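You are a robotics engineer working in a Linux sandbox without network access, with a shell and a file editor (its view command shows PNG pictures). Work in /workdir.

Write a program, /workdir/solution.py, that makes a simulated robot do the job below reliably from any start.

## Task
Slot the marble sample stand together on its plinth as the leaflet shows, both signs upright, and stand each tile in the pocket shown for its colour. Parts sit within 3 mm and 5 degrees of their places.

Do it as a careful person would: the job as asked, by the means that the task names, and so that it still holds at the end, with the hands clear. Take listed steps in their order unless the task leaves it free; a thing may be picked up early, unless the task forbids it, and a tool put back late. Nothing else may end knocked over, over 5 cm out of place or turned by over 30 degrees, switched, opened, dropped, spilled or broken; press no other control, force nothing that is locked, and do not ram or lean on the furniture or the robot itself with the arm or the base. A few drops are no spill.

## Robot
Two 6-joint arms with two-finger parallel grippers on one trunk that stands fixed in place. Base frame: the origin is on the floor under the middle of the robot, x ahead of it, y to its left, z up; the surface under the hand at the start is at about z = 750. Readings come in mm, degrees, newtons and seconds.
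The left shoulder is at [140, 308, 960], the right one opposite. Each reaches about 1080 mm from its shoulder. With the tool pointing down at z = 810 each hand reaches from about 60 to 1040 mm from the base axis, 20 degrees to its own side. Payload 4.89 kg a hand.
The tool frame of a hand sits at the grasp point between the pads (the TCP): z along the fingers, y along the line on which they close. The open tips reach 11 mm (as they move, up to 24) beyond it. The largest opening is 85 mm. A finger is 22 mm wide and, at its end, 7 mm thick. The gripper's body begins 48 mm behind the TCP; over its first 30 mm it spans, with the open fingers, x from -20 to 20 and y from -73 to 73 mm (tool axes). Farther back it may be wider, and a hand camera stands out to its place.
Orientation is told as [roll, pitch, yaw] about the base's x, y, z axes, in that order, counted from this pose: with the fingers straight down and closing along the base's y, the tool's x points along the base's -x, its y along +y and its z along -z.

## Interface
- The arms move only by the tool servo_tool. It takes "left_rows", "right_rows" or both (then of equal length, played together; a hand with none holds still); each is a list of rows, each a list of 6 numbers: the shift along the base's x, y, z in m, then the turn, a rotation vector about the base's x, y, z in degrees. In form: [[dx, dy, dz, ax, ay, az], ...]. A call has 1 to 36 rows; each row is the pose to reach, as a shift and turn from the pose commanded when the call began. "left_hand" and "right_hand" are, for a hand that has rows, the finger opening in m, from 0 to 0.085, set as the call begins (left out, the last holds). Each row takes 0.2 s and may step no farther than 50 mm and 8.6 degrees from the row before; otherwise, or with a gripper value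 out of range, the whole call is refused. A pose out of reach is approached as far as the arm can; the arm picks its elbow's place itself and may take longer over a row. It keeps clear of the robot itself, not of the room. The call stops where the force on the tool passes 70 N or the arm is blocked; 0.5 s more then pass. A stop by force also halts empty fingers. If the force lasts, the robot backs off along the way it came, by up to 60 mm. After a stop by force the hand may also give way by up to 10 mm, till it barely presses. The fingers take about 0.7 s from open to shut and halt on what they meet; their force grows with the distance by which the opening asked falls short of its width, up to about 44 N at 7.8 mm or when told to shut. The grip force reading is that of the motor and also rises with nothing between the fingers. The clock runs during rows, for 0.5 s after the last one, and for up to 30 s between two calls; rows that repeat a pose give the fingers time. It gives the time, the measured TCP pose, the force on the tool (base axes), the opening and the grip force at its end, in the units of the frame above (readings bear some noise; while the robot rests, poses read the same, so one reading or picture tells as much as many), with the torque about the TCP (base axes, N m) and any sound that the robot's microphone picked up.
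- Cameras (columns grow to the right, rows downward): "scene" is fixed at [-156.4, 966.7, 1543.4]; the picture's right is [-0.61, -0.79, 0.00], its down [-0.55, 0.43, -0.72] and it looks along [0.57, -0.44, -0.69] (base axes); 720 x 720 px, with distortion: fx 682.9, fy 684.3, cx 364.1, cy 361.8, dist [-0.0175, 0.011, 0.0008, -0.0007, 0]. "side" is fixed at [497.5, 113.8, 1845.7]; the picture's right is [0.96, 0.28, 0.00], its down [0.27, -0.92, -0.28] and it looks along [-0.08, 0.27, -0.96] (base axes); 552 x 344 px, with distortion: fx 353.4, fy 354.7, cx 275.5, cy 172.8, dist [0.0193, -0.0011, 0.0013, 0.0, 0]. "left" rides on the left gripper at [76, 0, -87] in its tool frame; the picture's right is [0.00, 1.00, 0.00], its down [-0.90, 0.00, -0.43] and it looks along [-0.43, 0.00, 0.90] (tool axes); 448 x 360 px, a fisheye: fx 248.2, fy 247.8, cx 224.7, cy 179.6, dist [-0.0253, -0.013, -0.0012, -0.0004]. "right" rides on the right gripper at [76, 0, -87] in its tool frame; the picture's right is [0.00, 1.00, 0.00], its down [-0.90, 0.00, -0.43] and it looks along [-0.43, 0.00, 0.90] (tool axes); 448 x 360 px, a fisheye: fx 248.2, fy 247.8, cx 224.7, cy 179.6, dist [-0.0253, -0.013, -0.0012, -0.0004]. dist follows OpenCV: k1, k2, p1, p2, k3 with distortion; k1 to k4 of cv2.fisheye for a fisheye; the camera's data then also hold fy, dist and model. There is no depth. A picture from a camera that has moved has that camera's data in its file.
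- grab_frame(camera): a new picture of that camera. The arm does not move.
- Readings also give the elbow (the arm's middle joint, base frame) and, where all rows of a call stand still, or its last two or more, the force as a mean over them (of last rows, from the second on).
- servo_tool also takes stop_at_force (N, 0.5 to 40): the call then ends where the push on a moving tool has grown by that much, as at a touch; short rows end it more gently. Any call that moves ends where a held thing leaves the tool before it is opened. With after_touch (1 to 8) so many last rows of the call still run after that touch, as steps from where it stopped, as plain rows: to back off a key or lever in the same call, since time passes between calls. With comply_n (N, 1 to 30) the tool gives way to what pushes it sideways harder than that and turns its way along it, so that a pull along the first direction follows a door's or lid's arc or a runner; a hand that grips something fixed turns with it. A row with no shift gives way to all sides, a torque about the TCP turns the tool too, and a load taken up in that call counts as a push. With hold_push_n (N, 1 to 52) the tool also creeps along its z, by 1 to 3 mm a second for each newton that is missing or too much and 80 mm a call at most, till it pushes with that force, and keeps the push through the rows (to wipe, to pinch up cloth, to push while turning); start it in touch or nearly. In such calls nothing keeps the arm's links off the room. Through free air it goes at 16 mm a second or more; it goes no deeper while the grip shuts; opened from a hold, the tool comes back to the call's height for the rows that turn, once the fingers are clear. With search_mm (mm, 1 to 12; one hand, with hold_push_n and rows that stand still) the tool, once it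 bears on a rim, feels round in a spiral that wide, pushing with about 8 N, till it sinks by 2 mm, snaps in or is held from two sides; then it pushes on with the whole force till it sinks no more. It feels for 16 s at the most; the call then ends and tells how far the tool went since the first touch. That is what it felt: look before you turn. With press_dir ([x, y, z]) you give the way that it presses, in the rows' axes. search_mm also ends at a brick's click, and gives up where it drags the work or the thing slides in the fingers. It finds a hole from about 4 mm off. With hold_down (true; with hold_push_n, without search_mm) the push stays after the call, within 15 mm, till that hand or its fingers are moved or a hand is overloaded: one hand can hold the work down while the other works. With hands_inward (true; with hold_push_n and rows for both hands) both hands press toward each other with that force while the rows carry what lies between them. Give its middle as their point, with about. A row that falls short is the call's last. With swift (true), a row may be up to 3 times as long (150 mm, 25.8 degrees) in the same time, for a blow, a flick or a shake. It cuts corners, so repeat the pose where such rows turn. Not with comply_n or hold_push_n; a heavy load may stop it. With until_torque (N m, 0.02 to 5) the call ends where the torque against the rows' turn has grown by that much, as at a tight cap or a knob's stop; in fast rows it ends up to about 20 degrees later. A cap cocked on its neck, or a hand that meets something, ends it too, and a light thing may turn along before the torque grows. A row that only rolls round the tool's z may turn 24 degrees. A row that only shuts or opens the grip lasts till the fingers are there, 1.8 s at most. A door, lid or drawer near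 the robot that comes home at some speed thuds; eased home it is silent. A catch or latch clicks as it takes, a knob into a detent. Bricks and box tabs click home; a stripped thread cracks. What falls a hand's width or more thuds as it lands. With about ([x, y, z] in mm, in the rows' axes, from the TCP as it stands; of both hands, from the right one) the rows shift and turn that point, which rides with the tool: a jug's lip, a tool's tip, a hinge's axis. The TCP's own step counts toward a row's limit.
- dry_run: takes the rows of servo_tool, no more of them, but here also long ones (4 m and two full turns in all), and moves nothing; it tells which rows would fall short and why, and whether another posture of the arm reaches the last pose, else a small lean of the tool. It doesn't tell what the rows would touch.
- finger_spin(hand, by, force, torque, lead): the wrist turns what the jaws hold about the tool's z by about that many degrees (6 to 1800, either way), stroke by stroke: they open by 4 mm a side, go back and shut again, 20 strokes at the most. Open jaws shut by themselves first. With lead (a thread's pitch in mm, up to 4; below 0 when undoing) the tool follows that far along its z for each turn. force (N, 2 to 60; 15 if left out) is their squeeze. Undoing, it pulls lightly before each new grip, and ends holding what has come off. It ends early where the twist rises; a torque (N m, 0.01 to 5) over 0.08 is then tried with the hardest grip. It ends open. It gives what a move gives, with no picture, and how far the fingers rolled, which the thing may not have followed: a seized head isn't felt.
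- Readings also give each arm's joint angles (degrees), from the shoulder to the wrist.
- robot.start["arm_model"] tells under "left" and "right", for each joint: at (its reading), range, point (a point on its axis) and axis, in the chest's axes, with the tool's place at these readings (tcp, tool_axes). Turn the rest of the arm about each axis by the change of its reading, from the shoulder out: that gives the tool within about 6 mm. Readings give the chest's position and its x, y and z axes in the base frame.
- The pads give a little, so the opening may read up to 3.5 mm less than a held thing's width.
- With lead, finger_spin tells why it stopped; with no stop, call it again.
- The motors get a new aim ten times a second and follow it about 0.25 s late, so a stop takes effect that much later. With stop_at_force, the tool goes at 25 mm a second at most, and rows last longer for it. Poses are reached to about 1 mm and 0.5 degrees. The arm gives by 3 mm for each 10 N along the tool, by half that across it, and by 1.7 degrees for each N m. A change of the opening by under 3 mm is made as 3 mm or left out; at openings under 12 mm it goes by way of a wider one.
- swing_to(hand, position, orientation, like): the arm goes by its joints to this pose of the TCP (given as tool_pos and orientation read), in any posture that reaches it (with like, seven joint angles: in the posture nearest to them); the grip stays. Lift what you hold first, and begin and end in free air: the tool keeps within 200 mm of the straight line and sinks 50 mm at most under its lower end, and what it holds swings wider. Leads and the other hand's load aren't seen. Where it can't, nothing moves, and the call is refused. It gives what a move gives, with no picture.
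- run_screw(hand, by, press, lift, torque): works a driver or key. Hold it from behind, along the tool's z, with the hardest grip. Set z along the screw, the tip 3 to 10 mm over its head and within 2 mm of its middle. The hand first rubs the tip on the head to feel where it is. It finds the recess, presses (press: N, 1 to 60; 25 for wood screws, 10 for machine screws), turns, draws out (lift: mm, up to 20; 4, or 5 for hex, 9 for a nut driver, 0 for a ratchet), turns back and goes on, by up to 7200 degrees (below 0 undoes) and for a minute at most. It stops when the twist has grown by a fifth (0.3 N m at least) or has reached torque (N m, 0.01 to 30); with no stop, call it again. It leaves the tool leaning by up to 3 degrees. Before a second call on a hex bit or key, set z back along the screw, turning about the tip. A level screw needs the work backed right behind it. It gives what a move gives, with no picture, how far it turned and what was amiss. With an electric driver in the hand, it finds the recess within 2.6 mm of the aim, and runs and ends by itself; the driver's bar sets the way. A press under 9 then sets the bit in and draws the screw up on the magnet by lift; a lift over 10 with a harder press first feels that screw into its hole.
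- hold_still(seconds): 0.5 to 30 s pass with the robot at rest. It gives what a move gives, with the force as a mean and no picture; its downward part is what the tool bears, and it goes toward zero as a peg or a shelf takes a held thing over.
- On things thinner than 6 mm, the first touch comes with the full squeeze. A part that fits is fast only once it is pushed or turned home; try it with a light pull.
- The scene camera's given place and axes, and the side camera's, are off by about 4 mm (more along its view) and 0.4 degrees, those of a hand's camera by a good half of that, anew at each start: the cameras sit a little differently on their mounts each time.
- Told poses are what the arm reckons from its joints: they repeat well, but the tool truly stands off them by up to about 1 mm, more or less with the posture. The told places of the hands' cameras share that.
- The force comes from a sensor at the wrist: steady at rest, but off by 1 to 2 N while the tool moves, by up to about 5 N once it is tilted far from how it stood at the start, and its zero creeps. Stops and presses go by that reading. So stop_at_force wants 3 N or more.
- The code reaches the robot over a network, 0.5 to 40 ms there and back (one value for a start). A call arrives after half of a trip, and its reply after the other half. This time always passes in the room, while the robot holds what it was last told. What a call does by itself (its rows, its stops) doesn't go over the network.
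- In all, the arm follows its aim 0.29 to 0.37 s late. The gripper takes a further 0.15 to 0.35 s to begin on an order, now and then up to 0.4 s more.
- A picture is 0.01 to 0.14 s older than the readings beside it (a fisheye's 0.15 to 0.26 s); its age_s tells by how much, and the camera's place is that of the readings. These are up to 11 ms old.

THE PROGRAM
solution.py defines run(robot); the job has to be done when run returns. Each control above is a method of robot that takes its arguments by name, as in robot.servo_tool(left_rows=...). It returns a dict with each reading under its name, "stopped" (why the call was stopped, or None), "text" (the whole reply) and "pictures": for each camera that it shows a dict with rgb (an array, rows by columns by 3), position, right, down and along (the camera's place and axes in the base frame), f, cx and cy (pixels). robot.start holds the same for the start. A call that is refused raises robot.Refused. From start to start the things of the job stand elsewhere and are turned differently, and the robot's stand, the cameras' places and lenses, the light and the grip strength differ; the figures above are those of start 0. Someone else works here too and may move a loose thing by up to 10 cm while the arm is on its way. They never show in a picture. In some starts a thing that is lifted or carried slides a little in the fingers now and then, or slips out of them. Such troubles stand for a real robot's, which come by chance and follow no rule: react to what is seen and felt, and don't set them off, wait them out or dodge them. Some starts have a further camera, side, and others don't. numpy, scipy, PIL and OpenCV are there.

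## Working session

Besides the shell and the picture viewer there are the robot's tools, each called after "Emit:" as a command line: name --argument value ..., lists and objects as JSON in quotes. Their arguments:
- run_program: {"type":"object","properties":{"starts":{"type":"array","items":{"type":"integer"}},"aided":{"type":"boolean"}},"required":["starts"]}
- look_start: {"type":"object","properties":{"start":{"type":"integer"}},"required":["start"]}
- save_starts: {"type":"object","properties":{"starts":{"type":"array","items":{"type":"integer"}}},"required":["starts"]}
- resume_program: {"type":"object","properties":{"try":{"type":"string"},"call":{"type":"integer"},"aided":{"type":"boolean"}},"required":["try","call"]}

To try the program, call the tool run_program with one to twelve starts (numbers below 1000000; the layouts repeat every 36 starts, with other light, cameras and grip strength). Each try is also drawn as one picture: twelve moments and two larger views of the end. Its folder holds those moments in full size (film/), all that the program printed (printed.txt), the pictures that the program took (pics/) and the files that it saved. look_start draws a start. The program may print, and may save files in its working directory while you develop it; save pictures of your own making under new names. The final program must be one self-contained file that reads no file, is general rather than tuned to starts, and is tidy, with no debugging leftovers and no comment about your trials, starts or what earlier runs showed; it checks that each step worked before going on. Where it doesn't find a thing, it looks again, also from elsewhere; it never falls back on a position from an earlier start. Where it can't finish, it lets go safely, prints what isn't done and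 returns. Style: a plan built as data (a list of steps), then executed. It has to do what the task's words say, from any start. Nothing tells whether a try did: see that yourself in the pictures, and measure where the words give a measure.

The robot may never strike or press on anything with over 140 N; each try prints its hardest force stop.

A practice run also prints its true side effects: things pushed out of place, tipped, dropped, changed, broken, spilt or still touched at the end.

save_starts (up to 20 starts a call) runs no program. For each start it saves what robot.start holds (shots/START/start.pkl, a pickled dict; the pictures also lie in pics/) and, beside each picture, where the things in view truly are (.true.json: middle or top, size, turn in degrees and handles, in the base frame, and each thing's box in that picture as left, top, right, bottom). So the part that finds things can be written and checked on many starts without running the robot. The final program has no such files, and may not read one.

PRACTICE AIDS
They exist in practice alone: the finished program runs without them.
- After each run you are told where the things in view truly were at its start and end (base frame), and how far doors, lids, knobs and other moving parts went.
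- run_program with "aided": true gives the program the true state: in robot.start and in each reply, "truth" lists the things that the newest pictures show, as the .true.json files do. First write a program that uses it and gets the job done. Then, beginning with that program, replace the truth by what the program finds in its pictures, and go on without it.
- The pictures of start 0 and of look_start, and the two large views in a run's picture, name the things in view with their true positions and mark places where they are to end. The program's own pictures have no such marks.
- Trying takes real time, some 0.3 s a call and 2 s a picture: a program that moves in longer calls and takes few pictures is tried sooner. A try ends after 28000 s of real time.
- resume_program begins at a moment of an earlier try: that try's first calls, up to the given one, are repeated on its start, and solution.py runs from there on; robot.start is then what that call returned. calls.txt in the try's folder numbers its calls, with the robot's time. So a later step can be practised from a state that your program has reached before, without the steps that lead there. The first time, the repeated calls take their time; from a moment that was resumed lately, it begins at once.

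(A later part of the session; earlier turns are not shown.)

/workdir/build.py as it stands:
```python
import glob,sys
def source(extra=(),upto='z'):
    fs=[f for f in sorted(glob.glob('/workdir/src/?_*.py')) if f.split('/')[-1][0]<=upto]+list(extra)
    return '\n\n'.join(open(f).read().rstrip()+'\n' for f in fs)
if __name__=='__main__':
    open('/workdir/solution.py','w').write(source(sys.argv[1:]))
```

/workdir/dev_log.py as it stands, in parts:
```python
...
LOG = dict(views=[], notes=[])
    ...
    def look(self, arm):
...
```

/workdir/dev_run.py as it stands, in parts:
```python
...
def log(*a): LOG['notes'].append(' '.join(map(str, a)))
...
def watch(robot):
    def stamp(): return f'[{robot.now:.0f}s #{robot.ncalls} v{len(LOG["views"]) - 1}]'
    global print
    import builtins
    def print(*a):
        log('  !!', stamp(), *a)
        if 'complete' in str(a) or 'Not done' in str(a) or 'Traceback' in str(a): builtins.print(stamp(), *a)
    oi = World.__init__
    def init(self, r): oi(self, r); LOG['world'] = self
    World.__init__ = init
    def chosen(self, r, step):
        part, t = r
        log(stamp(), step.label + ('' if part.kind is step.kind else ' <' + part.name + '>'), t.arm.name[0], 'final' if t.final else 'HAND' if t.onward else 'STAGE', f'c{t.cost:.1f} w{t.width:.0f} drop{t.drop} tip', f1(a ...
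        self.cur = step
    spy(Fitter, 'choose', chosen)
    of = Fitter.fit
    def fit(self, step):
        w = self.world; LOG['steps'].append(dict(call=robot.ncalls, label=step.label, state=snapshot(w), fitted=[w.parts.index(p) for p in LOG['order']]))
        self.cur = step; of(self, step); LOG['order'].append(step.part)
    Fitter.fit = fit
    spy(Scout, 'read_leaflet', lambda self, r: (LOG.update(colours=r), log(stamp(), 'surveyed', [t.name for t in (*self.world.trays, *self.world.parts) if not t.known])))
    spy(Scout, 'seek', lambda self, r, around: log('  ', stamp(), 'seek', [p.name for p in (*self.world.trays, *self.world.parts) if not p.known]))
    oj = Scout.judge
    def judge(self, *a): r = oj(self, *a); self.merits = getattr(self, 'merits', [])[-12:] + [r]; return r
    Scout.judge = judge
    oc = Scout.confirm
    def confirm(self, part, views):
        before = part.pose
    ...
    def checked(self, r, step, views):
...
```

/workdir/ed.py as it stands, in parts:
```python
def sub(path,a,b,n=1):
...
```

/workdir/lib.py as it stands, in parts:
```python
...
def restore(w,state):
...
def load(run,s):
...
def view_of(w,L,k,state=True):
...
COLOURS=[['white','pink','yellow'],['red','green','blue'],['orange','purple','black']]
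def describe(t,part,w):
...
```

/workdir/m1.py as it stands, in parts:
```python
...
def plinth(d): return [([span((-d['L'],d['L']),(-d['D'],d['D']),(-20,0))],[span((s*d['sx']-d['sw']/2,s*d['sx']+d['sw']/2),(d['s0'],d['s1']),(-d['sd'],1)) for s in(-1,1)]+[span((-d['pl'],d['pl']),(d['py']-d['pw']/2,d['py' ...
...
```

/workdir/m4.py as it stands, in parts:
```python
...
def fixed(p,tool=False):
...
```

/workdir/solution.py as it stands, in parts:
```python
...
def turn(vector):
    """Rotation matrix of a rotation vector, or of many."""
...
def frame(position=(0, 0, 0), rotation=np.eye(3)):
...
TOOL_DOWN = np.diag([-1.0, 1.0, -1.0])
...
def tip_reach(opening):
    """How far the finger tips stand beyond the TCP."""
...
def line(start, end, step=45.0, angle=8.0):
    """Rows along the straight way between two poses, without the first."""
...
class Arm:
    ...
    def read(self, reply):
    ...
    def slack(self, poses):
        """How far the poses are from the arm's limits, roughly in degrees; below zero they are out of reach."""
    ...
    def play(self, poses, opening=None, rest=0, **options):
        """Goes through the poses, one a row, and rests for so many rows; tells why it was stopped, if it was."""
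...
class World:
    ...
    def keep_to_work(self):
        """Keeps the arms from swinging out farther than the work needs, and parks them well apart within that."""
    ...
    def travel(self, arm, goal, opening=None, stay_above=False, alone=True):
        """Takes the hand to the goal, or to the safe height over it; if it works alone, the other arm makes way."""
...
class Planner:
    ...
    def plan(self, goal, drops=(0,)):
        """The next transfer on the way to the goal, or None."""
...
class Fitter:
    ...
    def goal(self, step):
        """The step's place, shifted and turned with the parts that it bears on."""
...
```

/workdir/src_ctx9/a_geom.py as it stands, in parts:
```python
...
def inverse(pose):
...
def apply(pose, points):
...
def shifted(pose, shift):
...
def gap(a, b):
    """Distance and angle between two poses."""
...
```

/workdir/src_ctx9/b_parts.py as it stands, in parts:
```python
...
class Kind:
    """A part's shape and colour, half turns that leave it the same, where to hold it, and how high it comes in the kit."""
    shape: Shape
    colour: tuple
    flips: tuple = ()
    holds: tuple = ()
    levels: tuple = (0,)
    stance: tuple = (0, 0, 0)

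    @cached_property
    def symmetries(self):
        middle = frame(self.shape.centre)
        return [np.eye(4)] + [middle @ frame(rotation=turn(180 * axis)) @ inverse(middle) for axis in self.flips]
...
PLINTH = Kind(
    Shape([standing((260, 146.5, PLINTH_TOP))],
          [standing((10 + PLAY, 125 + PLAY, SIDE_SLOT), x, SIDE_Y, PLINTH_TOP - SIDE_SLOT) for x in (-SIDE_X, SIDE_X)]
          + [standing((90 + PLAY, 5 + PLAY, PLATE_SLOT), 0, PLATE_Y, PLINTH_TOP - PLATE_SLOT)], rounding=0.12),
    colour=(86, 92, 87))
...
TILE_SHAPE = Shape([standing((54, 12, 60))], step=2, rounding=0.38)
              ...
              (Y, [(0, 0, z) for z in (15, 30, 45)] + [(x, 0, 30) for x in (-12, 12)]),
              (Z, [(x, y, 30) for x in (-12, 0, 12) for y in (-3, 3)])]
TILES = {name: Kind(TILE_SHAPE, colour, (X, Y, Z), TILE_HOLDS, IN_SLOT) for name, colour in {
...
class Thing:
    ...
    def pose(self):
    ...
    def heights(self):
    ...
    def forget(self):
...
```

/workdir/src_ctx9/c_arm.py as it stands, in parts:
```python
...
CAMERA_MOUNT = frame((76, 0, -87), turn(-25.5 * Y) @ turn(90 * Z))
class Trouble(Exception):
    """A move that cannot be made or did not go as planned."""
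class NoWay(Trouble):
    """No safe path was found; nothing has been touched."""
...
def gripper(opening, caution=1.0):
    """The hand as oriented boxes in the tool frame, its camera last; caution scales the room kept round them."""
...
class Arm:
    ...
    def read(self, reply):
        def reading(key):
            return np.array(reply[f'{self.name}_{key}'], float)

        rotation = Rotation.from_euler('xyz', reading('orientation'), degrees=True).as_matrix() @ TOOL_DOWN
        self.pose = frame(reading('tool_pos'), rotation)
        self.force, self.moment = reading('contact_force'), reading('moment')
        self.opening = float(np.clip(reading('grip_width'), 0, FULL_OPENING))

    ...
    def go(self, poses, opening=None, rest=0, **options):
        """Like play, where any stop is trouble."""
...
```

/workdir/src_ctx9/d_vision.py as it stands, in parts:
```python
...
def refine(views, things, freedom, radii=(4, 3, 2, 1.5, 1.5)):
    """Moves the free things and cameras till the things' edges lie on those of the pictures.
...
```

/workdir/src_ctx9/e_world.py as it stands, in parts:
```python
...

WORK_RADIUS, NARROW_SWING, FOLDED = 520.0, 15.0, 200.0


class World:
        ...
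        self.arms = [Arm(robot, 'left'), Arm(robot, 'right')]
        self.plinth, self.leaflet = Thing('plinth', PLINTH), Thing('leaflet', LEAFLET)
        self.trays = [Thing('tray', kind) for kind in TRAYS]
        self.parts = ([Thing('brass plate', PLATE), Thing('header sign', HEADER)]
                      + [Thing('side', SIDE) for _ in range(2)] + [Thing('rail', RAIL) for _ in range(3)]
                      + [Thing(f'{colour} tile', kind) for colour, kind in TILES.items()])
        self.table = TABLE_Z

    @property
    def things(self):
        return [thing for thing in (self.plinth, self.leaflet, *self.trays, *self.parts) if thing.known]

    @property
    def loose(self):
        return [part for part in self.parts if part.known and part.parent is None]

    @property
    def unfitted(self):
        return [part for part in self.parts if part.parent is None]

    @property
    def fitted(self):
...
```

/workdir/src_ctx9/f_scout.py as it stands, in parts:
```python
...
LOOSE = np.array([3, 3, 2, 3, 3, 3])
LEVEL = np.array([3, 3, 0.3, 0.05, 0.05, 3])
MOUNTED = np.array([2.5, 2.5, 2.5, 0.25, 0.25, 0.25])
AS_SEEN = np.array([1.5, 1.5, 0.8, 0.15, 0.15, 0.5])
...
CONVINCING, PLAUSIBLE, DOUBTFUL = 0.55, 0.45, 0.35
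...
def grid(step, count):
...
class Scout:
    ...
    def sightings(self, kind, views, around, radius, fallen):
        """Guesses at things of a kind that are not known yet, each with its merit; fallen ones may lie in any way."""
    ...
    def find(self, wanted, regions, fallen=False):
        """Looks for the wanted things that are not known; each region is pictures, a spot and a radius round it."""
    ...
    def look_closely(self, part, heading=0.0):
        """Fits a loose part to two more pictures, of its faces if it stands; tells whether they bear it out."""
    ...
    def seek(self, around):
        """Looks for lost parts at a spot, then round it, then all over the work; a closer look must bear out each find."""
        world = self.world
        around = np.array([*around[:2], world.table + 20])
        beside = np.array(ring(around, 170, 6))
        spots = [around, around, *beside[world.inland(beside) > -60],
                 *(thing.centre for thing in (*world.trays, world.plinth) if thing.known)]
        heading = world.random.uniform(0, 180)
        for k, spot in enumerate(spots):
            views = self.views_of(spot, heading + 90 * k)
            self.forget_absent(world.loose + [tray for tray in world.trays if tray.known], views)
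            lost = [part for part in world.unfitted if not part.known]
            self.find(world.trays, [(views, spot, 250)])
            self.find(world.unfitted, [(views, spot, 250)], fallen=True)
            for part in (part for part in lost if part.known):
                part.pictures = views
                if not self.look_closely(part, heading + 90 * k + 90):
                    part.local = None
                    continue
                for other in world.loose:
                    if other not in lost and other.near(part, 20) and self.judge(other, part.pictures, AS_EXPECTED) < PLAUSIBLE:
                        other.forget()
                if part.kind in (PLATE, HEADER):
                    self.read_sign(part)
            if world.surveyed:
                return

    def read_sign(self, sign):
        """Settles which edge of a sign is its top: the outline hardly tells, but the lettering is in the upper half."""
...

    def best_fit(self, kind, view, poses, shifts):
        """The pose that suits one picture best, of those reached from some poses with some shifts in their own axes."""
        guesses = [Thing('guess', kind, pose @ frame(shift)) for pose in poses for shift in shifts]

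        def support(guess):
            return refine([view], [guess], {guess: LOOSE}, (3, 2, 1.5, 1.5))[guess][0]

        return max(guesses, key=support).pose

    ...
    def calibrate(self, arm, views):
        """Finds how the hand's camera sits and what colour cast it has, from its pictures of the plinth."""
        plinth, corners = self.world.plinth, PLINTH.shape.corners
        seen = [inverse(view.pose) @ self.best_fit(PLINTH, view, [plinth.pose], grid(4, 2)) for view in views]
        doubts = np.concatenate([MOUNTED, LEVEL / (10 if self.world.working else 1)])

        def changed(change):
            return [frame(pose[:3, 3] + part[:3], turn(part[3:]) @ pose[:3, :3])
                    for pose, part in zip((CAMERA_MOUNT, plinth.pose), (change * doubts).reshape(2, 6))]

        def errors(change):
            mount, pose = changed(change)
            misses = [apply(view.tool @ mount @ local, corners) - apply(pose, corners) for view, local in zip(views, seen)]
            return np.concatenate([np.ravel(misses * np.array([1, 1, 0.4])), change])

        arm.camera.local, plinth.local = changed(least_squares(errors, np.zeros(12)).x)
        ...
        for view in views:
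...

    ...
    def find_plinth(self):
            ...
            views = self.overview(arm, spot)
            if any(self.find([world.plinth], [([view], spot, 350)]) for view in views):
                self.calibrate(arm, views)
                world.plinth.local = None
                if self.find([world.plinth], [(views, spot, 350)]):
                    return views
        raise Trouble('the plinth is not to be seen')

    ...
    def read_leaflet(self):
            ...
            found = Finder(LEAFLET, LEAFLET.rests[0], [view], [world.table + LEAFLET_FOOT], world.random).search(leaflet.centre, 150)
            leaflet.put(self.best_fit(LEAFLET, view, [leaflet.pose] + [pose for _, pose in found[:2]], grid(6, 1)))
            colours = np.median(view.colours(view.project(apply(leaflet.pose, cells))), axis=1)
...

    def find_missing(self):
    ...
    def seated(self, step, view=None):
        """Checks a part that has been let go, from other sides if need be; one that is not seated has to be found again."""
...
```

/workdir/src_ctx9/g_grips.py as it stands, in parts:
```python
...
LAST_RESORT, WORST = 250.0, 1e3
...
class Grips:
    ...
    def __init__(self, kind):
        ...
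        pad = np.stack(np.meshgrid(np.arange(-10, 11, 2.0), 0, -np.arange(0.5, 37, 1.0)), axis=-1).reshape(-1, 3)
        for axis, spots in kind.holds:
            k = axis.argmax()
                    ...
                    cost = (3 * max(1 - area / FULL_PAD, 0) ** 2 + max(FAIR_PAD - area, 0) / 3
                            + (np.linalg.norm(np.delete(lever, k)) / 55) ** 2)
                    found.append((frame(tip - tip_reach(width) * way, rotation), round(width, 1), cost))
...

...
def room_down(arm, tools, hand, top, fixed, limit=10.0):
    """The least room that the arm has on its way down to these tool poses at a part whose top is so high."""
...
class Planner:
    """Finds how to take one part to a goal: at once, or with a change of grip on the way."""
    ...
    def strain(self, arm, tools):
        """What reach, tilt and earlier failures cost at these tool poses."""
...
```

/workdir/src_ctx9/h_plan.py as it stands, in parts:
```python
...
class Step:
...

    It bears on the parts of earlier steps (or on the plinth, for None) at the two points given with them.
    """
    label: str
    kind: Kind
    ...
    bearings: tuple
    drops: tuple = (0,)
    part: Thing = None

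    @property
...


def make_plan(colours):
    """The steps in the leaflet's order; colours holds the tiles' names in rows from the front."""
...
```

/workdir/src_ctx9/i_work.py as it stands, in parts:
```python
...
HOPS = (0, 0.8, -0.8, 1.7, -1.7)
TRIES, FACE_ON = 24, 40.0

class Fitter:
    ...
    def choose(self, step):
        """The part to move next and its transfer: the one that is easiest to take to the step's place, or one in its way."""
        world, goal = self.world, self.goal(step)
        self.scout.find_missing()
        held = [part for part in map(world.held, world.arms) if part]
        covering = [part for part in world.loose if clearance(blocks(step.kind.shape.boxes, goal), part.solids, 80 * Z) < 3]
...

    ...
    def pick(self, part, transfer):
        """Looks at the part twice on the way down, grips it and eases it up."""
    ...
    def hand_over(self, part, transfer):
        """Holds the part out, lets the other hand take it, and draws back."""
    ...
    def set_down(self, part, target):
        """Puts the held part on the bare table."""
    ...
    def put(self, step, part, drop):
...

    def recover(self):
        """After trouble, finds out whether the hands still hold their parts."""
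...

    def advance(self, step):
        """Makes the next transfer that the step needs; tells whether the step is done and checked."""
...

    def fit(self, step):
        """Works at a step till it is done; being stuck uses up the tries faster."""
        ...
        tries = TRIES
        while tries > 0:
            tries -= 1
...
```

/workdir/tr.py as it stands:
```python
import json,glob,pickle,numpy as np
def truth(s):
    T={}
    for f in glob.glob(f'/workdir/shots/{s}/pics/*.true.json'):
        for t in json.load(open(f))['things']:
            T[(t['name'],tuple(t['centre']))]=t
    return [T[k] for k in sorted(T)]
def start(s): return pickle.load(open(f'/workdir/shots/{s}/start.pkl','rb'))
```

```bash
cd /workdir && python - <<'E'
from ed import sub
sub('src/f_scout.py','MOUNTED = np.array([2.5, 2.5, 2.5, 0.25, 0.25, 0.25])','MOUNTED = np.array([2.5, 2, 3.5, 0.25, 0.25, 0.25])\nUNCALIBRATED = np.array([3, 3, 3, 0.4, 0.4, 1])')
sub('src/f_scout.py','def best_fit(self, kind, view, poses, shifts):','def best_fit(self, kind, view, poses, shifts, freedom):')
sub('src/f_scout.py','return refine([view], [guess], {guess: LOOSE}, (3, 2, 1.5, 1.5))[guess][0]','return refine([view], [guess], {guess: freedom}, (3, 2, 1.5, 1.5))[guess][0]')
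sub('src/f_scout.py','''        seen = [inverse(view.pose) @ self.best_fit(PLINTH, view, [plinth.pose], grid(4, 2)) for view in views]
''','''        poses = [shifted(plinth.pose, rise * Z) for rise in (-10, -5, 0, 5, 10)]
        seen = [inverse(view.pose) @ self.best_fit(PLINTH, view, poses, grid(4, 3), UNCALIBRATED) for view in views]
''')
sub('src/f_scout.py',"[pose for _, pose in found[:2]], grid(6, 1)))","[pose for _, pose in found[:2]], grid(6, 1), LOOSE))")
sub('src/f_scout.py','''            if any(self.find([world.plinth], [([view], spot, 350)]) for view in views):
                self.calibrate(arm, views)
                world.plinth.local = None
                if self.find([world.plinth], [(views, spot, 350)]):
                    return views
''','''            seen = [sighting for view in views for sighting in self.sightings(PLINTH, [view], spot, 350, False)]
            merit, guess = max(seen, key=lambda sighting: sighting[0], default=(0, None))
            if merit > DOUBTFUL:
                world.plinth.local = guess.pose
                self.calibrate(arm, views)
                world.plinth.local = None
                if self.find([world.plinth], [(views, spot, 350)]):
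                    return views
                arm.camera.local, arm.balance, arm.calibrated = CAMERA_MOUNT, np.ones(3), False
''')
sub('src/f_scout.py','''            if world.surveyed:
                return

    def read_sign''','''            if world.surveyed or world.late:
                return

    def read_sign''')
sub('src/c_arm.py',"        self.force, self.moment = reading('contact_force'), reading('moment')","        self.force, self.moment, self.time = reading('contact_force'), reading('moment'), reply['time']")
sub('src/e_world.py','WORK_RADIUS, NARROW_SWING, FOLDED = 520.0, 15.0, 200.0','WORK_RADIUS, NARROW_SWING, FOLDED = 520.0, 15.0, 200.0\nTIME_LIMIT = 1800.0')
sub('src/e_world.py','''    @property
    def working(self):''','''    @property
    def late(self):
        return max(arm.time for arm in self.arms) > TIME_LIMIT

    @property
    def working(self):''')
sub('src/i_work.py','while tries > 0:','while tries > 0 and not self.world.late:')
E
cat mkresume.py; (timeout 200 python _41.py | tail -4 | cut -c1-200); cat > _ck.py <<'E'
from lib import *
for s,k,name in ((45,88,'purple'),(47,122,'pink')):
    w,L=load(25,s); V=[view_of(w,L,j) for j in (k-2,k-1)]; restore(w,L['views'][k+3]['state'])
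    for j in range(k-2,k+10):
        restore(w,L['views'][j]['state']); p=next(p for p in w.parts if name in p.name)
        if p.known:
            st=next(x for x in make_plan(COLOURS) if name in x.label); d=inverse(w.plinth.pose@st.place)@p.pose
            c=apply(d,p.kind.shape.corners); print(s,j,L['views'][j]['call'],apply(d,p.kind.shape.centre),c[np.argsort(c[:,2])][::2].round(1).tolist())
E
python _ck.py
```

```text
# mkresume.py RUN START VIEW STEP [NSTEPS]: solution.py that goes on from the state stored with that view; prints the call to resume at
import sys,pickle,base64,build
run,s,k,i=map(int,sys.argv[1:5]); n=int(sys.argv[5]) if len(sys.argv)>5 else 1
L=pickle.load(open(f'runs/{run:03d}_start{s}/log.pkl','rb')); V=L['views'][k]
import numpy as np
def plain(x):
    if isinstance(x,np.ndarray): return ('A',x.tolist())
    if isinstance(x,(list,tuple)): return [plain(y) for y in x]
    if isinstance(x,dict): return {a:plain(b) for a,b in x.items()}
    return x.item() if isinstance(x,np.generic) else x
D=dict(state=plain(V['state']),start={a:plain(b) for a,b in L['start'].items() if a in('arm_model','chest position')},fitted=L['steps'][i]['fitted'])
open('/tmp/dev_resume.py','w').write(f'''RESUME = {D!r}
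def unplain(x):
    if isinstance(x,tuple): return np.array(x[1])
    if isinstance(x,list): return [unplain(y) for y in x]
    if isinstance(x,dict): return {{a:unplain(b) for a,b in x.items()}}
    return x
def run(robot):
    D=unplain(RESUME); robot.start.update(D['start']); w=World(robot); sc=Scout(w); f=Fitter(w,sc)
    par={{'plinth':w.plinth,'left':w.arms[0],'right':w.arms[1],None:None}}
    for t,(l,p) in zip([w.plinth,w.leaflet,*w.trays,*w.parts],D['state']['things']): t.local=l; t.parent=par[p]; t.shown=np.array(t.kind.colour,float)
    for a,(c,b,cal,pose,aim,o) in zip(w.arms,D['state']['arms']): a.camera.local=c; a.balance=b; a.calibrated=cal; a.holding=o
    for t in w.parts:
        if not t.known: t.last_seen=Thing(t.name,t.kind,w.plinth.pose)
    w.keep_to_work(); plan=make_plan([['white','pink','yellow'],['red','green','blue'],['orange','purple','black']])
    for step,j in zip(plan,D['fitted']): step.part=w.parts[j]
    plan[{i}].part=next((p for p in w.fitted if p.kind is plan[{i}].kind and all(p is not st.part for st in plan)),None)
    for p in w.loose:
        if p.kind is plan[{i}].kind and abs(p.pose[2,2])<.99: sc.look_closely(p)
    try:
        for step in plan[{i}:{i+n}]: f.fit(step)
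        if {i+n}>=16:
            for step in f.review(plan): f.fit(step)
    except Trouble as e: print(e)
    f.withdraw()
''')
open('solution.py','w').write(build.source(['dev_log.py','/tmp/dev_resume.py','dev_run.py'])); print('call',V['call']-1)
   tray 4 [852. 270. 764.] [(np.float64(0.73), array([936., 249., 757.]), array([117.,  97.,  64.])), (np.float64(0.55), array([958., 227., 755.]), array([119., 100.,  66.]))]
   tray 4 [ 532. -170.  764.] [(np.float64(0.65), array([ 546., -186.,  755.]), array([103.,  88.,  56.])), (np.float64(0.64), array([ 558., -198.,  757.]), array([104.,  88.,  57.]))]
   tray 4 [852. 270. 764.] [(np.float64(0.79), array([943., 242., 756.]), array([114.,  95.,  62.])), (np.float64(0.6), array([930., 255., 757.]), array([115.,  95.,  62.]))]
no seek
45 86 304 [ 5.76  0.05 34.36] [[25.7, -6.0, -0.8], [-27.1, -5.8, 10.9], [38.6, -6.1, 57.8], [-14.2, -5.9, 69.4]]
45 87 306 [ 5.76  0.05 34.36] [[25.7, -6.0, -0.8], [-27.1, -5.8, 10.9], [38.6, -6.1, 57.8], [-14.2, -5.9, 69.4]]
45 90 312 [ 5.95 -0.33 36.31] [[24.4, 5.6, 0.4], [-27.8, 5.5, 14.2], [39.7, 5.8, 58.4], [-12.5, 5.8, 72.2]]
45 91 314 [ 5.95 -0.33 36.31] [[24.4, 5.6, 0.4], [-27.8, 5.5, 14.2], [39.7, 5.8, 58.4], [-12.5, 5.8, 72.2]]
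45 94 320 [ 6.86 -2.13 36.42] [[26.3, 2.2, 0.8], [-26.3, 2.4, 13.0], [39.9, 5.4, 59.2], [-12.7, 5.6, 71.4]]
45 95 322 [ 6.86 -2.13 36.42] [[26.3, 2.2, 0.8], [-26.3, 2.4, 13.0], [39.9, 5.4, 59.2], [-12.7, 5.6, 71.4]]
47 120 426 [ 5.25 -1.41 36.73] [[23.8, 4.6, 0.9], [-28.5, 4.3, 14.5], [38.9, 4.9, 58.9], [-13.3, 4.6, 72.6]]
47 121 429 [ 5.25 -1.41 36.73] [[23.8, 4.6, 0.9], [-28.5, 4.3, 14.5], [38.9, 4.9, 58.9], [-13.3, 4.6, 72.6]]
47 124 436 [ 4.74 -1.68 35.95] [[23.5, 3.9, 0.1], [-28.9, 3.7, 13.4], [38.2, 5.0, 58.3], [-14.1, 4.7, 71.6]]
47 125 439 [ 4.74 -1.68 35.95] [[23.5, 3.9, 0.1], [-28.9, 3.7, 13.4], [38.2, 5.0, 58.3], [-14.1, 4.7, 71.6]]
47 128 445 [ 5.34 -1.62 35.7 ] [[24.0, 4.1, -0.2], [-28.3, 3.7, 13.3], [38.9, 5.0, 57.9], [-13.4, 4.7, 71.4]]
47 129 448 [ 5.34 -1.62 35.7 ] [[24.0, 4.1, -0.2], [-28.3, 3.7, 13.3], [38.9, 5.0, 57.9], [-13.4, 4.7, 71.4]]
```

```bash
cd /workdir && python mkresume.py 25 45 87 9 && python - <<'E'
import build
s=open('/tmp/dev_resume.py').read()
s=s[:s.index('    for p in w.loose:')]+'''    import builtins
    step=plan[9]; goal=f.goal(step); part=next(p for p in w.loose if p.kind is step.kind); arm=w.arms[1]
    def truth(tag):
        w.look(arm); t=[t for t in LOG['views'][-1]['truth'] or [] if 'purple' in t['name']]
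        builtins.print(tag, 'F',arm.force.round(1),'tip',apply(inverse(goal)@arm.pose,(0,0,tip_reach(0))).round(1), t and (apply(inverse(goal),t[0]['centre']).round(1),t[0].get('tilt')))
    R=max((goal[:3,:3]@turn(a*Z)@TOOL_DOWN for a in (90,-90)),key=lambda R:-(R[:,0]@goal[:3,1]))
    def at(x,z): return frame(apply(goal,(x,-2,z+tip_reach(0))),R)
    w.travel(arm,at(-13,85),0); truth('over')
    for F in (10,25):
        arm.play(line(arm.aim,at(-13,60),2),rest=2,stop_at_force=F); truth(f'press {F}')
        arm.play(line(arm.aim,at(-13,80),5),rest=1); truth('up')
    arm.play(line(arm.aim,at(29,80),10),rest=1); arm.play(line(arm.aim,at(29,58),1),rest=2,stop_at_force=3); truth('touch low')
    a=arm.aim
    for d in (4,8,12):
        arm.play(line(arm.aim,shifted(a,-d*goal[:3,0]),1),rest=2); truth(f'drag {d}')
    arm.play(line(arm.aim,shifted(arm.aim,30*Z),3),rest=2); truth('off')
'''
open('/tmp/dev_resume.py','w').write(s); open('solution.py','w').write(build.source(['dev_log.py','/tmp/dev_resume.py','dev_run.py']))
E
```

```text
call 305
```

Emit:
resume_program --try "025_start45" --call 305 --aided true

```text
start 45: the program ran to its end; ended at 618 s after 21 calls; force stops 0; side effects: none; picture: runs/027_start45/film.png
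truly, at the start (base frame, mm): slate plinth middle [734.0, -104.0, 760.0], turned -141.0 degrees; stepped side middle [1056.0, 162.0, 829.0], turned -143.0 degrees; stepped side middle [455.0, -396.0, 829.0], turned -134.0 degrees; sample rail middle [832.0, 239.0, 774.0], turned -157.0 degrees; white marble tile middle [603.0, -295.0, 784.0], turned -134.0 degrees; pink marble tile middle [959.0, 158.0, 784.0], turned -143.0 degrees; yellow marble tile middle [493.0, -322.0, 784.0], turned -134.0 degrees; sample rail middle [902.0, 201.0, 774.0], turned -143.0 degrees; red marble tile middle [925.0, 45.0, 784.0], turned -143.0 degrees; green marble tile middle [516.0, -212.0, 784.0], turned -134.0 degrees; blue marble tile middle [1001.0, 102.0, 784.0], turned -143.0 degrees; sample rail middle [469.0, -170.0, 774.0], turned -127.0 degrees; orange marble tile middle [536.0, -363.0, 784.0], turned -134.0 degrees; purple marble tile middle [560.0, -253.0, 784.0], turned -134.0 degrees; black marble tile middle [883.0, 101.0, 784.0], turned -143.0 degrees; header sign middle [597.0, -394.0, 779.0], turned -134.0 degrees
truly, at the end (base frame, mm): slate plinth middle [734.0, -104.0, 760.0], turned -141.0 degrees; stepped side middle [655.0, -177.0, 833.0], turned -141.0 degrees; stepped side middle [822.0, -40.0, 833.0], turned -141.0 degrees; sample rail middle [733.0, -102.0, 811.0], turned 39.0 degrees; white marble tile middle [603.0, -295.0, 784.0], turned -134.0 degrees; pink marble tile middle [959.0, 158.0, 784.0], turned -143.0 degrees; yellow marble tile middle [493.0, -322.0, 784.0], turned -134.0 degrees; sample rail middle [756.0, -130.0, 835.0], turned -141.0 degrees; red marble tile middle [925.0, 45.0, 784.0], turned -143.0 degrees; green marble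 tile middle [516.0, -212.0, 784.0], turned -134.0 degrees; blue marble tile middle [1001.0, 102.0, 784.0], turned -143.0 degrees; sample rail middle [710.0, -74.0, 787.0], turned -141.0 degrees; orange marble tile middle [807.0, -88.0, 864.0], turned -140.0 degrees; purple marble tile middle [756.0, -130.0, 864.0], turned 39.0 degrees; black marble tile middle [705.0, -172.0, 864.0], turned -141.0 degrees; header sign middle [772.0, -149.0, 911.0], turned 39.0 degrees
over F [0.1 0.1 0.3] tip [-12.7  -2.5  85.4] (array([ 5.7, -1.2, 34.9]), 14)
press 10 F [0.2 0.2 2.2] tip [-13.1  -2.5  71. ] (array([ 4.9, -0.5, 34.9]), 14)
up F [ 0.3  0.4 -0.3] tip [-12.4  -2.5  79.6] (array([ 4.9, -0.5, 34.9]), 14)
press 25 F [ 1.5  3.6 13.9] tip [-14.1  -1.7  67.8] (array([ 6.3, -0.4, 33.9]), 9)
up F [ 0.1  0.5 -0.3] tip [-12.6  -1.9  79.4] (array([-0.7, -1.1, 29.9]), 0)
touch low F [0.1 0.  1.2] tip [29.2 -1.8 60.6] (array([-0.7, -1.1, 29.9]), 0)
drag 4 F [-0.1  0.6  0.4] tip [25.2 -2.2 60.5] (array([-0.7, -1.1, 29.9]), 0)
drag 8 F [-0.4  0.4  0.1] tip [22.  -2.1 60.7] (array([-0.7, -1.1, 29.9]), 0)
drag 12 F [-0.1  0.3  0.4] tip [17.8 -2.5 60.4] (array([-0.7, -1.1, 29.9]), 0)
off F [ 0.   0.4 -0.2] tip [17.7 -1.9 90.5] (array([-0.7, -1.1, 29.9]), 0)
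```

```bash
cd /workdir && python - <<'E'
from ed import sub
sub('src/i_work.py','TRIES, FACE_ON = 24, 40.0','TRIES, FACE_ON, FIRM_PRESS = 24, 40.0, 32.0')
sub('src/h_plan.py','''    It bears on the parts of earlier steps (or on the plinth, for None) at the two points given with them.
''','''    It bears on the parts of earlier steps (or on the plinth, for None) at the two points given with them.
    It may be let go at one of the drops above its place; pressings is how often it may yet be tried without a new grip.
''')
sub('src/h_plan.py','''    drops: tuple = (0,)
''','''    drops: tuple = (0,)
    pressings: int = 3
''')
sub('src/i_work.py','''        world, goal = self.world, self.goal(step)
        self.scout.find_missing()
        held =''','''        world, goal = self.world, self.goal(step)
        held =''')
sub('src/i_work.py','''    def recover(self):''','''    def fallen_in(self, step):
        """The loose part that lies in the step's place or, if it is a tile, is wedged in its pocket; or None."""
        goal, middle = self.goal(step), frame(step.kind.shape.centre)
        limits = (10, 20) if step.kind.shape is TILE_SHAPE else (2.5, 4)
        for part, symmetry in itertools.product(self.world.loose, step.kind.symmetries):
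            if (part.kind is step.kind and part.heights.min() < goal[2, 3] + step.rims[-1] - 5
                    and np.less(gap(part.pose @ symmetry @ middle, goal @ middle), limits).all()):
                return part
        return None

    def press_home(self, step, part):
        """Presses with shut fingers on the highest end of a part that has fallen into its place, if that end is raised."""
        world, goal, planner = self.world, self.goal(step), Planner(self.world, part)
        end = apply(part.pose, part.kind.shape.corners)[np.argsort(part.heights)[-2:]].mean(axis=0)
        rise = end[2] - goal[2, 3] - part.kind.shape.size[2]
        step.pressings -= 1
        if rise > 5:
            rotations = [goal[:3, :3] @ turn(tilt) @ turn(yaw * Z) @ TOOL_DOWN for tilt in grid(12, 1) for yaw in (-90, 90)]
            tools = frame(end - (rise - 3) * Z, np.array(rotations)) @ frame(-tip_reach(0) * Z)
            cost, arm, tool = min(((planner.strain(arm, tool) + WORST * (room < 0) - room / 5, arm, tool) for arm in world.working
                                   for tool, room in zip(tools, room_down(arm, tools, gripper(0), end[2], planner.fixed[arm], 5))),
                                  key=lambda option: option[0])
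            if cost > LAST_RESORT:
                raise NoWay(f'there is no room to press on the {part.name}')
            over = shifted(tool, (rise + 8) * Z)
            world.travel(arm, over, 0)
            arm.play(line(arm.aim, tool, 2), rest=2, stop_at_force=FIRM_PRESS)
            arm.go(line(arm.aim, over, 5), rest=2)
        step.part = part
        part.put(goal, world.plinth)

    def recover(self):''')
s=open('src/i_work.py').read(); a=s.index('    def advance(self, step):'); b=s.index('    def fit(self, step):')
s=s[:a]+'''    def carry(self, step):
        """Makes the next transfer that the step needs; if that fits its part, gives a picture of it where one can be had."""
        part, transfer = self.choose(step)
        if part.parent is None:
            self.pick(part, transfer)
        if transfer.onward:
            self.hand_over(part, transfer)
            transfer = transfer.onward
        if transfer.final:
            self.put(step, part, transfer.drop)
            return self.world.look(transfer.arm) if transfer.width > FACE_ON else None
        if transfer.target is not None:
            self.set_down(part, transfer.target)
            if not self.scout.look_closely(part):
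                part.forget()
        return None

    def advance(self, step):
        """Brings the step on by one move; tells whether it is done and checked."""
        world, view = self.world, None
        if step.part not in world.fitted:
            self.scout.find_missing()
            part = self.fallen_in(step)
            if part and step.pressings and not any(map(world.held, world.arms)):
                self.press_home(step, part)
            else:
                view = self.carry(step)
        if step.part in world.fitted and not self.scout.seated(step, view):
            raise Trouble('it does not sit in its place')
        return step.part in world.fitted

'''+s[b:]
open('src/i_work.py','w').write(s)
E
python mkresume.py 25 47 118 15 1; grep -n "^41[6-9] \|^42[0-3] " runs/025_start47/calls.txt; python - <<'E'
import pickle
L=pickle.load(open('/workdir/runs/025_start47/log.pkl','rb')); print([(k,L['views'][k]['call']) for k in range(116,122)])
E
```

```text
call 420
416:416 776.2 s grab_frame
417:417 778.4 s servo_tool
418:418 780.2 s servo_tool
419:419 781.4 s servo_tool
420:420 783.5 s servo_tool
421:421 783.5 s grab_frame
422:422 785.8 s servo_tool
423:423 785.8 s grab_frame
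[(116, 410), (117, 416), (118, 421), (119, 423), (120, 426), (121, 429)]
```

Emit:
resume_program --try "025_start47" --call 420 --aided false

```text
start 47: the program ran to its end; ended at 1030 s after 110 calls; force stops 0; side effects: none; picture: runs/028_start47/film.png
truly, at the start (base frame, mm): slate plinth middle [758.0, -35.0, 760.0], turned 105.0 degrees; stepped side middle [1050.0, 235.0, 829.0], turned -135.0 degrees; stepped side middle [455.0, -323.0, 829.0], turned -137.0 degrees; sample rail middle [852.0, 292.0, 774.0], turned -135.0 degrees; white marble tile middle [607.0, -230.0, 784.0], turned -137.0 degrees; pink marble tile middle [955.0, 217.0, 784.0], turned -135.0 degrees; yellow marble tile middle [496.0, -251.0, 784.0], turned -137.0 degrees; sample rail middle [892.0, 251.0, 774.0], turned -135.0 degrees; red marble tile middle [937.0, 101.0, 784.0], turned -135.0 degrees; green marble tile middle [525.0, -142.0, 784.0], turned -137.0 degrees; blue marble tile middle [1004.0, 168.0, 784.0], turned -135.0 degrees; sample rail middle [422.0, -95.0, 773.0], turned 65.0 degrees; orange marble tile middle [537.0, -294.0, 784.0], turned -137.0 degrees; purple marble tile middle [566.0, -186.0, 784.0], turned -137.0 degrees; black marble tile middle [887.0, 150.0, 784.0], turned -135.0 degrees; header sign middle [596.0, -328.0, 779.0], turned -137.0 degrees
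truly, at the end (base frame, mm): slate plinth middle [758.0, -35.0, 760.0], turned 105.0 degrees; stepped side middle [725.0, 68.0, 833.0], turned 105.0 degrees; stepped side middle [780.0, -142.0, 833.0], turned 105.0 degrees; sample rail middle [796.0, -26.0, 787.0], turned -75.0 degrees; white marble tile middle [813.0, -89.0, 816.0], turned 105.0 degrees; pink marble tile middle [795.0, -21.0, 821.0], turned -75.0 degrees; yellow marble tile middle [780.0, 38.0, 816.0], turned -75.0 degrees; sample rail middle [761.0, -35.0, 811.0], turned 105.0 degrees; red marble tile middle [777.0, -99.0, 840.0], turned -76.0 degrees; green marble tile middle [760.0, -35.0, 840.0], turned -76.0 degrees; blue marble tile middle [744.0, 28.0, 840.0], turned 105.0 degrees; sample rail middle [726.0, -44.0, 835.0], turned 105.0 degrees; orange marble tile middle [742.0, -108.0, 864.0], turned 105.0 degrees; purple marble tile middle [726.0, -44.0, 864.0], turned 104.0 degrees; black marble tile middle [709.0, 19.0, 864.0], turned 105.0 degrees; header sign middle [702.0, -51.0, 911.0], turned 105.0 degrees
```

```bash
cd /workdir; d=$(ls -d runs/*_start47 | tail -1); echo $d; grep -v 'stand 0\.' $d/notes.txt | cut -c1-170 | head -30
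```

```text
runs/028_start47
   [806s #11 v3] seek []
   [821s #17 v4] seat the pink tile False 0.10/0.55 (-0.8 -0.6 -0.0)(-0.0 -0.0 0.0) 
   [828s #20 v5] seat the pink tile False 0.18/0.78 (-0.8 -0.5 0.0)(-0.0 -0.0 0.0) 
   [835s #23 v6] seat the pink tile False 0.14/0.57 (-0.8 -0.5 0.0)(-0.0 -0.0 0.0) 
  !! [835s #23 v6] the pink tile: it does not sit in its place
   [858s #33 v10] seek []
   [867s #38 v11] seat the pink tile False 0.12/0.57 (-0.7 -0.5 -0.0)(-0.0 -0.0 0.1) 
   [873s #41 v12] seat the pink tile False 0.18/0.65 (-0.7 -0.4 0.0)(-0.0 -0.0 0.1) 
   [880s #44 v13] seat the pink tile False 0.15/0.56 (-0.7 -0.4 0.0)(-0.0 -0.0 0.1) 
  !! [880s #44 v13] the pink tile: it does not sit in its place
   [905s #55 v17] seek []
   [918s #61 v18] seat the pink tile False 0.09/0.55 (-0.6 -0.5 -0.0)(-0.0 -0.0 0.1) 
   [925s #64 v19] seat the pink tile False 0.18/0.78 (-0.6 -0.4 0.0)(-0.0 -0.0 0.1) 
   [932s #67 v20] seat the pink tile False 0.17/0.56 (-0.6 -0.4 0.0)(-0.0 -0.0 0.1) 
  !! [932s #67 v20] the pink tile: it does not sit in its place
   [960s #79 v24] seek []
  !! [960s #79 v24] the pink tile: no way is found to take the pink tile
   [985s #90 v28] seek []
  !! [985s #90 v28] the pink tile: no way is found to take the pink tile
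   [1002s #99 v32] seek []
  !! [1002s #99 v32] the pink tile: no way is found to take the pink tile
   [1025s #109 v36] seek []
  !! [1025s #109 v36] the pink tile: no way is found to take the pink tile
  !! [1025s #109 v36] the pink tile could not be fitted
```

```bash
cd /workdir && sed -n 1,30p dev_log.py | cut -c1-220; sed -n '428,440p' runs/028_start47/calls.txt; python - <<'E'
from lib import *
w,L=load(28,47); print(L.keys())
for k in (2,3,9,10,16,17):
    restore(w,L['views'][k]['state']); p=next(p for p in w.parts if 'pink' in p.name)
    if p.known:
        st=make_plan(COLOURS)[-1]; d=inverse(w.plinth.pose@st.place)@p.pose
        c=apply(d,p.kind.shape.corners); print(k,apply(d,p.kind.shape.centre),c[np.argsort(c[:,2])][-4:].round(1).tolist())
for c in L.get('calls',[])[10:17]: print(str(c)[:400])
E
```

```text
import pickle, time
LOG = dict(views=[], notes=[])
def instrument(robot):
    """keeps every picture with the world's state, and the robot's time"""
    robot.now = 0.0
    servo = robot.servo_tool
    def servo2(**k):
        r = servo(**k); robot.now = r.get('time', 0); robot.last = r; robot.ncalls += 1
        if r['stopped']: LOG['notes'].append(f'   [{robot.now:.0f}s #{robot.ncalls}] stopped: {r["stopped"]}')
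        return r
    robot.ncalls = 0
    robot.servo_tool = servo2
    def look(self, arm):
        r = robot.grab_frame(camera=arm.name); p = r['pictures'][arm.name]; robot.ncalls += 1
        LOG['views'].append(dict(hand=arm.name, pose=arm.pose, opening=arm.opening, pic=p, t=robot.now, call=robot.ncalls, state=snapshot(self), truth=r.get('truth')))
        v = View(p, arm); v.number = len(LOG['views']) - 1
        return v
    World.look = look
def snapshot(w):
    every = [w.plinth, w.leaflet, *w.trays, *w.parts]
    return dict(things=[(None if t.local is None else t.local.copy(), None if t.parent is None else t.parent.name) for t in every],
                arms=[(a.camera.local.copy(), a.balance.copy(), a.calibrated, a.pose.copy(), a.aim.copy(), a.opening) for a in w.arms])
def dump(robot, w):
    LOG['end'] = snapshot(w); LOG['start'] = robot.start
    pickle.dump(LOG, open('log.pkl', 'wb'))
428 801.0 s grab_frame
429 804.4 s servo_tool
430 806.3 s servo_tool
431 806.3 s grab_frame
432 809.8 s servo_tool
433 813.5 s servo_tool
434 816.5 s servo_tool
435 819.4 s servo_tool
436 821.2 s servo_tool
437 821.2 s grab_frame
438 825.1 s servo_tool
439 827.8 s servo_tool
440 827.8 s grab_frame
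dict_keys(['views', 'notes', 'steps', 'end', 'start'])
2 [ 5.35 -1.14 36.75] [[38.6, -7.0, 59.7], [38.5, 5.0, 59.8], [-13.9, -7.5, 72.1], [-14.0, 4.5, 72.2]]
3 [ 5.35 -1.14 36.75] [[38.6, -7.0, 59.7], [38.5, 5.0, 59.8], [-13.9, -7.5, 72.1], [-14.0, 4.5, 72.2]]
9 [ 4.25 -0.42 36.57] [[37.6, -6.5, 59.2], [37.7, 5.5, 59.2], [-14.8, -6.4, 72.2], [-14.7, 5.6, 72.2]]
10 [ 4.25 -0.42 36.57] [[37.6, -6.5, 59.2], [37.7, 5.5, 59.2], [-14.8, -6.4, 72.2], [-14.7, 5.6, 72.2]]
16 [ 4.89 -1.13 35.42] [[38.3, 5.6, 57.9], [38.3, -6.4, 58.3], [-14.2, 5.9, 70.8], [-14.1, -6.1, 71.2]]
17 [ 4.89 -1.13 35.42] [[38.3, 5.6, 57.9], [38.3, -6.4, 58.3], [-14.2, 5.9, 70.8], [-14.1, -6.1, 71.2]]
```

```bash
cd /workdir && python mkresume.py 25 47 118 15 1 && python - <<'E'
import build
s=open('/tmp/dev_resume.py').read()
s=s[:s.index('    for p in w.loose:')]+'''    import builtins
    step=plan[15]; goal=f.goal(step); arm=w.arms[0]; goal=shifted(goal,0*Z)
    w.parts[[p.kind for p in w.parts].index(step.kind)].put(shifted(goal,11*Z))
    def truth(tag):
        w.look(arm); t=[t for t in LOG['views'][-1]['truth'] or [] if 'pink' in t['name']]
        builtins.print(tag, 'F',(arm.force@goal[:3,:3]).round(1),'tip',apply(inverse(goal)@arm.pose,(0,0,tip_reach(0))).round(1), t and (apply(inverse(goal),t[0]['centre']).round(1),t[0].get('tilt')))
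        return t and not t[0].get('tilt')
    R=max((goal[:3,:3]@turn(a*Z)@TOOL_DOWN for a in (90,-90)),key=lambda R:arm.slack(frame(goal[:3,3]+100*Z,R)))
    def at(x,z,y=0,a=0): return frame(apply(goal,(x,y-1,z+tip_reach(0))),turn(a*Z)@R)
    w.travel(arm,at(-14,85),0); truth('over')
    for c,dx,wig in ((9,2.2,0),(9,3.5,0),(9,3,1.5),(12,4.5,2)):
        arm.play([at(-14,75),at(-14,72)]+[at(-14+dx*k/4,71.5-c*k/4) for k in (1,2,3,4)]+[at(-14+dx,71.5-c,wig*s,1.5*wig*s) for s in (1,1,-1,-1)*3 if wig]+[at(-14+dx,71.5-c)],rest=2); truth(f'slant {c} {dx} {wig}')
        arm.play([at(-14+dx/2,71.5-c),at(-14,71.5-c)],rest=2); truth('straight')
        arm.play(line(arm.aim,at(-14,80),5),rest=2)
        if truth('up'): break
    arm.play(line(arm.aim,shifted(arm.aim,30*Z),5))
'''
open('/tmp/dev_resume.py','w').write(s); open('solution.py','w').write(build.source(['dev_log.py','/tmp/dev_resume.py','dev_run.py']))
from ed import sub
sub('src/b_parts.py',"              (Z, [(x, y, 30) for x in (-12, 0, 12) for y in (-3, 3)])]","              (Z, [(x, y, 30) for x in (-12, 0, 12) for y in (-3, 3)]),\n              (Y, [(x, 0, z) for x in (-18, 18) for z in (6, 8, 52, 54)], 10)]")
sub('src/b_parts.py','''    """A part's shape and colour, half turns that leave it the same, where to hold it, and how high it comes in the kit."""''','''    """A part's shape and colour, half turns that leave it the same, where to hold it, and how high it comes in the kit.

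    A hold is the axis along which the fingers close, spots for their tips and, if it is a poor one, an extra cost.
    """''')
sub('src/g_grips.py','for axis, spots in kind.holds:','for axis, spots, *extra in kind.holds:')
sub('src/g_grips.py','+ (np.linalg.norm(np.delete(lever, k)) / 55) ** 2)','+ (np.linalg.norm(np.delete(lever, k)) / 55) ** 2 + sum(extra))')
E
cat > _ck2.py <<'E'
from lib import *
w,L=load(28,47); restore(w,L['views'][3]['state']); w.keep_to_work(); p=next(p for p in w.parts if 'pink' in p.name); plan=make_plan(COLOURS); st=plan[-1]
for a in w.arms: a.pose=a.aim=a.home
d=inverse(w.plinth.pose@st.place)@p.pose
for dy in (0,1.1,2):
    p.put(w.plinth.pose@st.place@frame((0,dy,-1))@d); t0=time.time(); t=Planner(w,p).plan(w.plinth.pose@st.place,st.drops); print(dy,t and describe(t,p,w),time.time()-t0)
E
(timeout 200 python _ck2.py > /tmp/ck2.txt 2>&1 &)
```

```text
call 420
```

Emit:
resume_program --try "025_start47" --call 420 --aided true

```text
start 47: the program ran to its end; ended at 815 s after 27 calls; force stops 0; side effects: none; picture: runs/029_start47/film.png
truly, at the start (base frame, mm): slate plinth middle [758.0, -35.0, 760.0], turned 105.0 degrees; stepped side middle [1050.0, 235.0, 829.0], turned -135.0 degrees; stepped side middle [455.0, -323.0, 829.0], turned -137.0 degrees; sample rail middle [852.0, 292.0, 774.0], turned -135.0 degrees; white marble tile middle [607.0, -230.0, 784.0], turned -137.0 degrees; pink marble tile middle [955.0, 217.0, 784.0], turned -135.0 degrees; yellow marble tile middle [496.0, -251.0, 784.0], turned -137.0 degrees; sample rail middle [892.0, 251.0, 774.0], turned -135.0 degrees; red marble tile middle [937.0, 101.0, 784.0], turned -135.0 degrees; green marble tile middle [525.0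, -142.0, 784.0], turned -137.0 degrees; blue marble tile middle [1004.0, 168.0, 784.0], turned -135.0 degrees; sample rail middle [422.0, -95.0, 773.0], turned 65.0 degrees; orange marble tile middle [537.0, -294.0, 784.0], turned -137.0 degrees; purple marble tile middle [566.0, -186.0, 784.0], turned -137.0 degrees; black marble tile middle [887.0, 150.0, 784.0], turned -135.0 degrees; header sign middle [596.0, -328.0, 779.0], turned -137.0 degrees
truly, at the end (base frame, mm): slate plinth middle [758.0, -35.0, 760.0], turned 105.0 degrees; stepped side middle [725.0, 68.0, 833.0], turned 105.0 degrees; stepped side middle [780.0, -141.0, 833.0], turned 105.0 degrees; sample rail middle [796.0, -25.0, 787.0], turned -75.0 degrees; white marble tile middle [813.0, -89.0, 816.0], turned 105.0 degrees; pink marble tile middle [795.0, -20.0, 821.0], turned -75.0 degrees; yellow marble tile middle [780.0, 38.0, 816.0], turned -75.0 degrees; sample rail middle [761.0, -35.0, 811.0], turned 105.0 degrees; red marble tile middle [777.0, -99.0, 840.0], turned -76.0 degrees; green marble tile middle [761.0, -35.0, 840.0], turned -75.0 degrees; blue marble tile middle [744.0, 29.0, 840.0], turned 105.0 degrees; sample rail middle [726.0, -44.0, 835.0], turned 105.0 degrees; orange marble tile middle [742.0, -107.0, 864.0], turned 105.0 degrees; purple marble tile middle [726.0, -44.0, 864.0], turned 104.0 degrees; black marble tile middle [709.0, 20.0, 864.0], turned 105.0 degrees; header sign middle [702.0, -50.0, 911.0], turned 105.0 degrees
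over F [ 0.2 -0.9 -0.1] tip [-14.9  -1.5  84.8] (array([ 5.8, -1.1, 35.3]), 166)
slant 9 2.2 0 F [-1.6 -0.8 12.6] tip [-13.4  -1.6  70.1] (array([ 6.1, -0.1, 35.3]), 166)
straight F [ 2.  -0.3 12.4] tip [-13.9  -1.7  70.1] (array([ 5.8, -1.1, 35.3]), 166)
up F [ 0.2 -1.  -0.7] tip [-13.8  -1.6  79.8] (array([ 5.8, -1.1, 35.3]), 166)
slant 9 3.5 0 F [-3.5 -0.5 12.2] tip [-12.7  -1.3  70.1] (array([ 7. , -0.3, 35.3]), 166)
straight F [ 2.6  0.1 13.6] tip [-13.3  -1.7  70.1] (array([ 6.8, -1.3, 35.3]), 166)
up F [ 0.1 -0.8 -0.8] tip [-14.   -1.3  79.9] (array([ 6.8, -1.3, 35.3]), 166)
slant 9 3 1.5 F [-2.2 -0.6 12.7] tip [-12.5  -1.4  70.1] (array([ 7. , -0.3, 35.3]), 166)
straight F [ 3.   0.7 12.3] tip [-13.4  -1.9  70. ] (array([ 6.8, -1.3, 35.3]), 166)
up F [-0.3 -0.8 -0.7] tip [-14.2  -1.6  80.3] (array([ 6.8, -1.3, 35.3]), 166)
slant 12 4.5 2 F [-5.2 -0.3 15.8] tip [-12.3  -1.6  70. ] (array([ 7.8, -1.6, 35.3]), 166)
straight F [ 3.6  0.6 17.4] tip [-13.3  -2.   70.1] (array([ 6.8, -1.3, 35.3]), 166)
up F [ 0.1 -0.9 -0.4] tip [-13.8  -1.4  80.5] (array([ 6.8, -1.3, 35.3]), 166)
```

```bash
cat /tmp/ck2.txt
```

```text
0 l final c15.6 w12 tip[18  0 54] tilt6/7 cam[108   0 155] drop8 4.591397762298584
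1.1 l final c16.0 w12 tip[18  0 54] tilt6/7 cam[108   0 155] drop8 3.961313009262085
2 l final c16.5 w12 tip[18  0 54] tilt6/7 cam[108   0 155] drop8 3.9118688106536865
```

```bash
cd /workdir && python - <<'E'
import build
s=open('/tmp/dev_resume.py').read().replace('((9,2.2,0),(9,3.5,0),(9,3,1.5),(12,4.5,2))','((18,4,0),(24,7,0),(24,8,3),(30,8,3))').replace('c*k/4) for k in (1,2,3,4)','c*k/8) for k in range(1,9)').replace('dx*k/4','dx*k/8')
open('/tmp/dev_resume.py','w').write(s); open('solution.py','w').write(build.source(['dev_log.py','/tmp/dev_resume.py','dev_run.py']))
E
```

```text
(no output)
```

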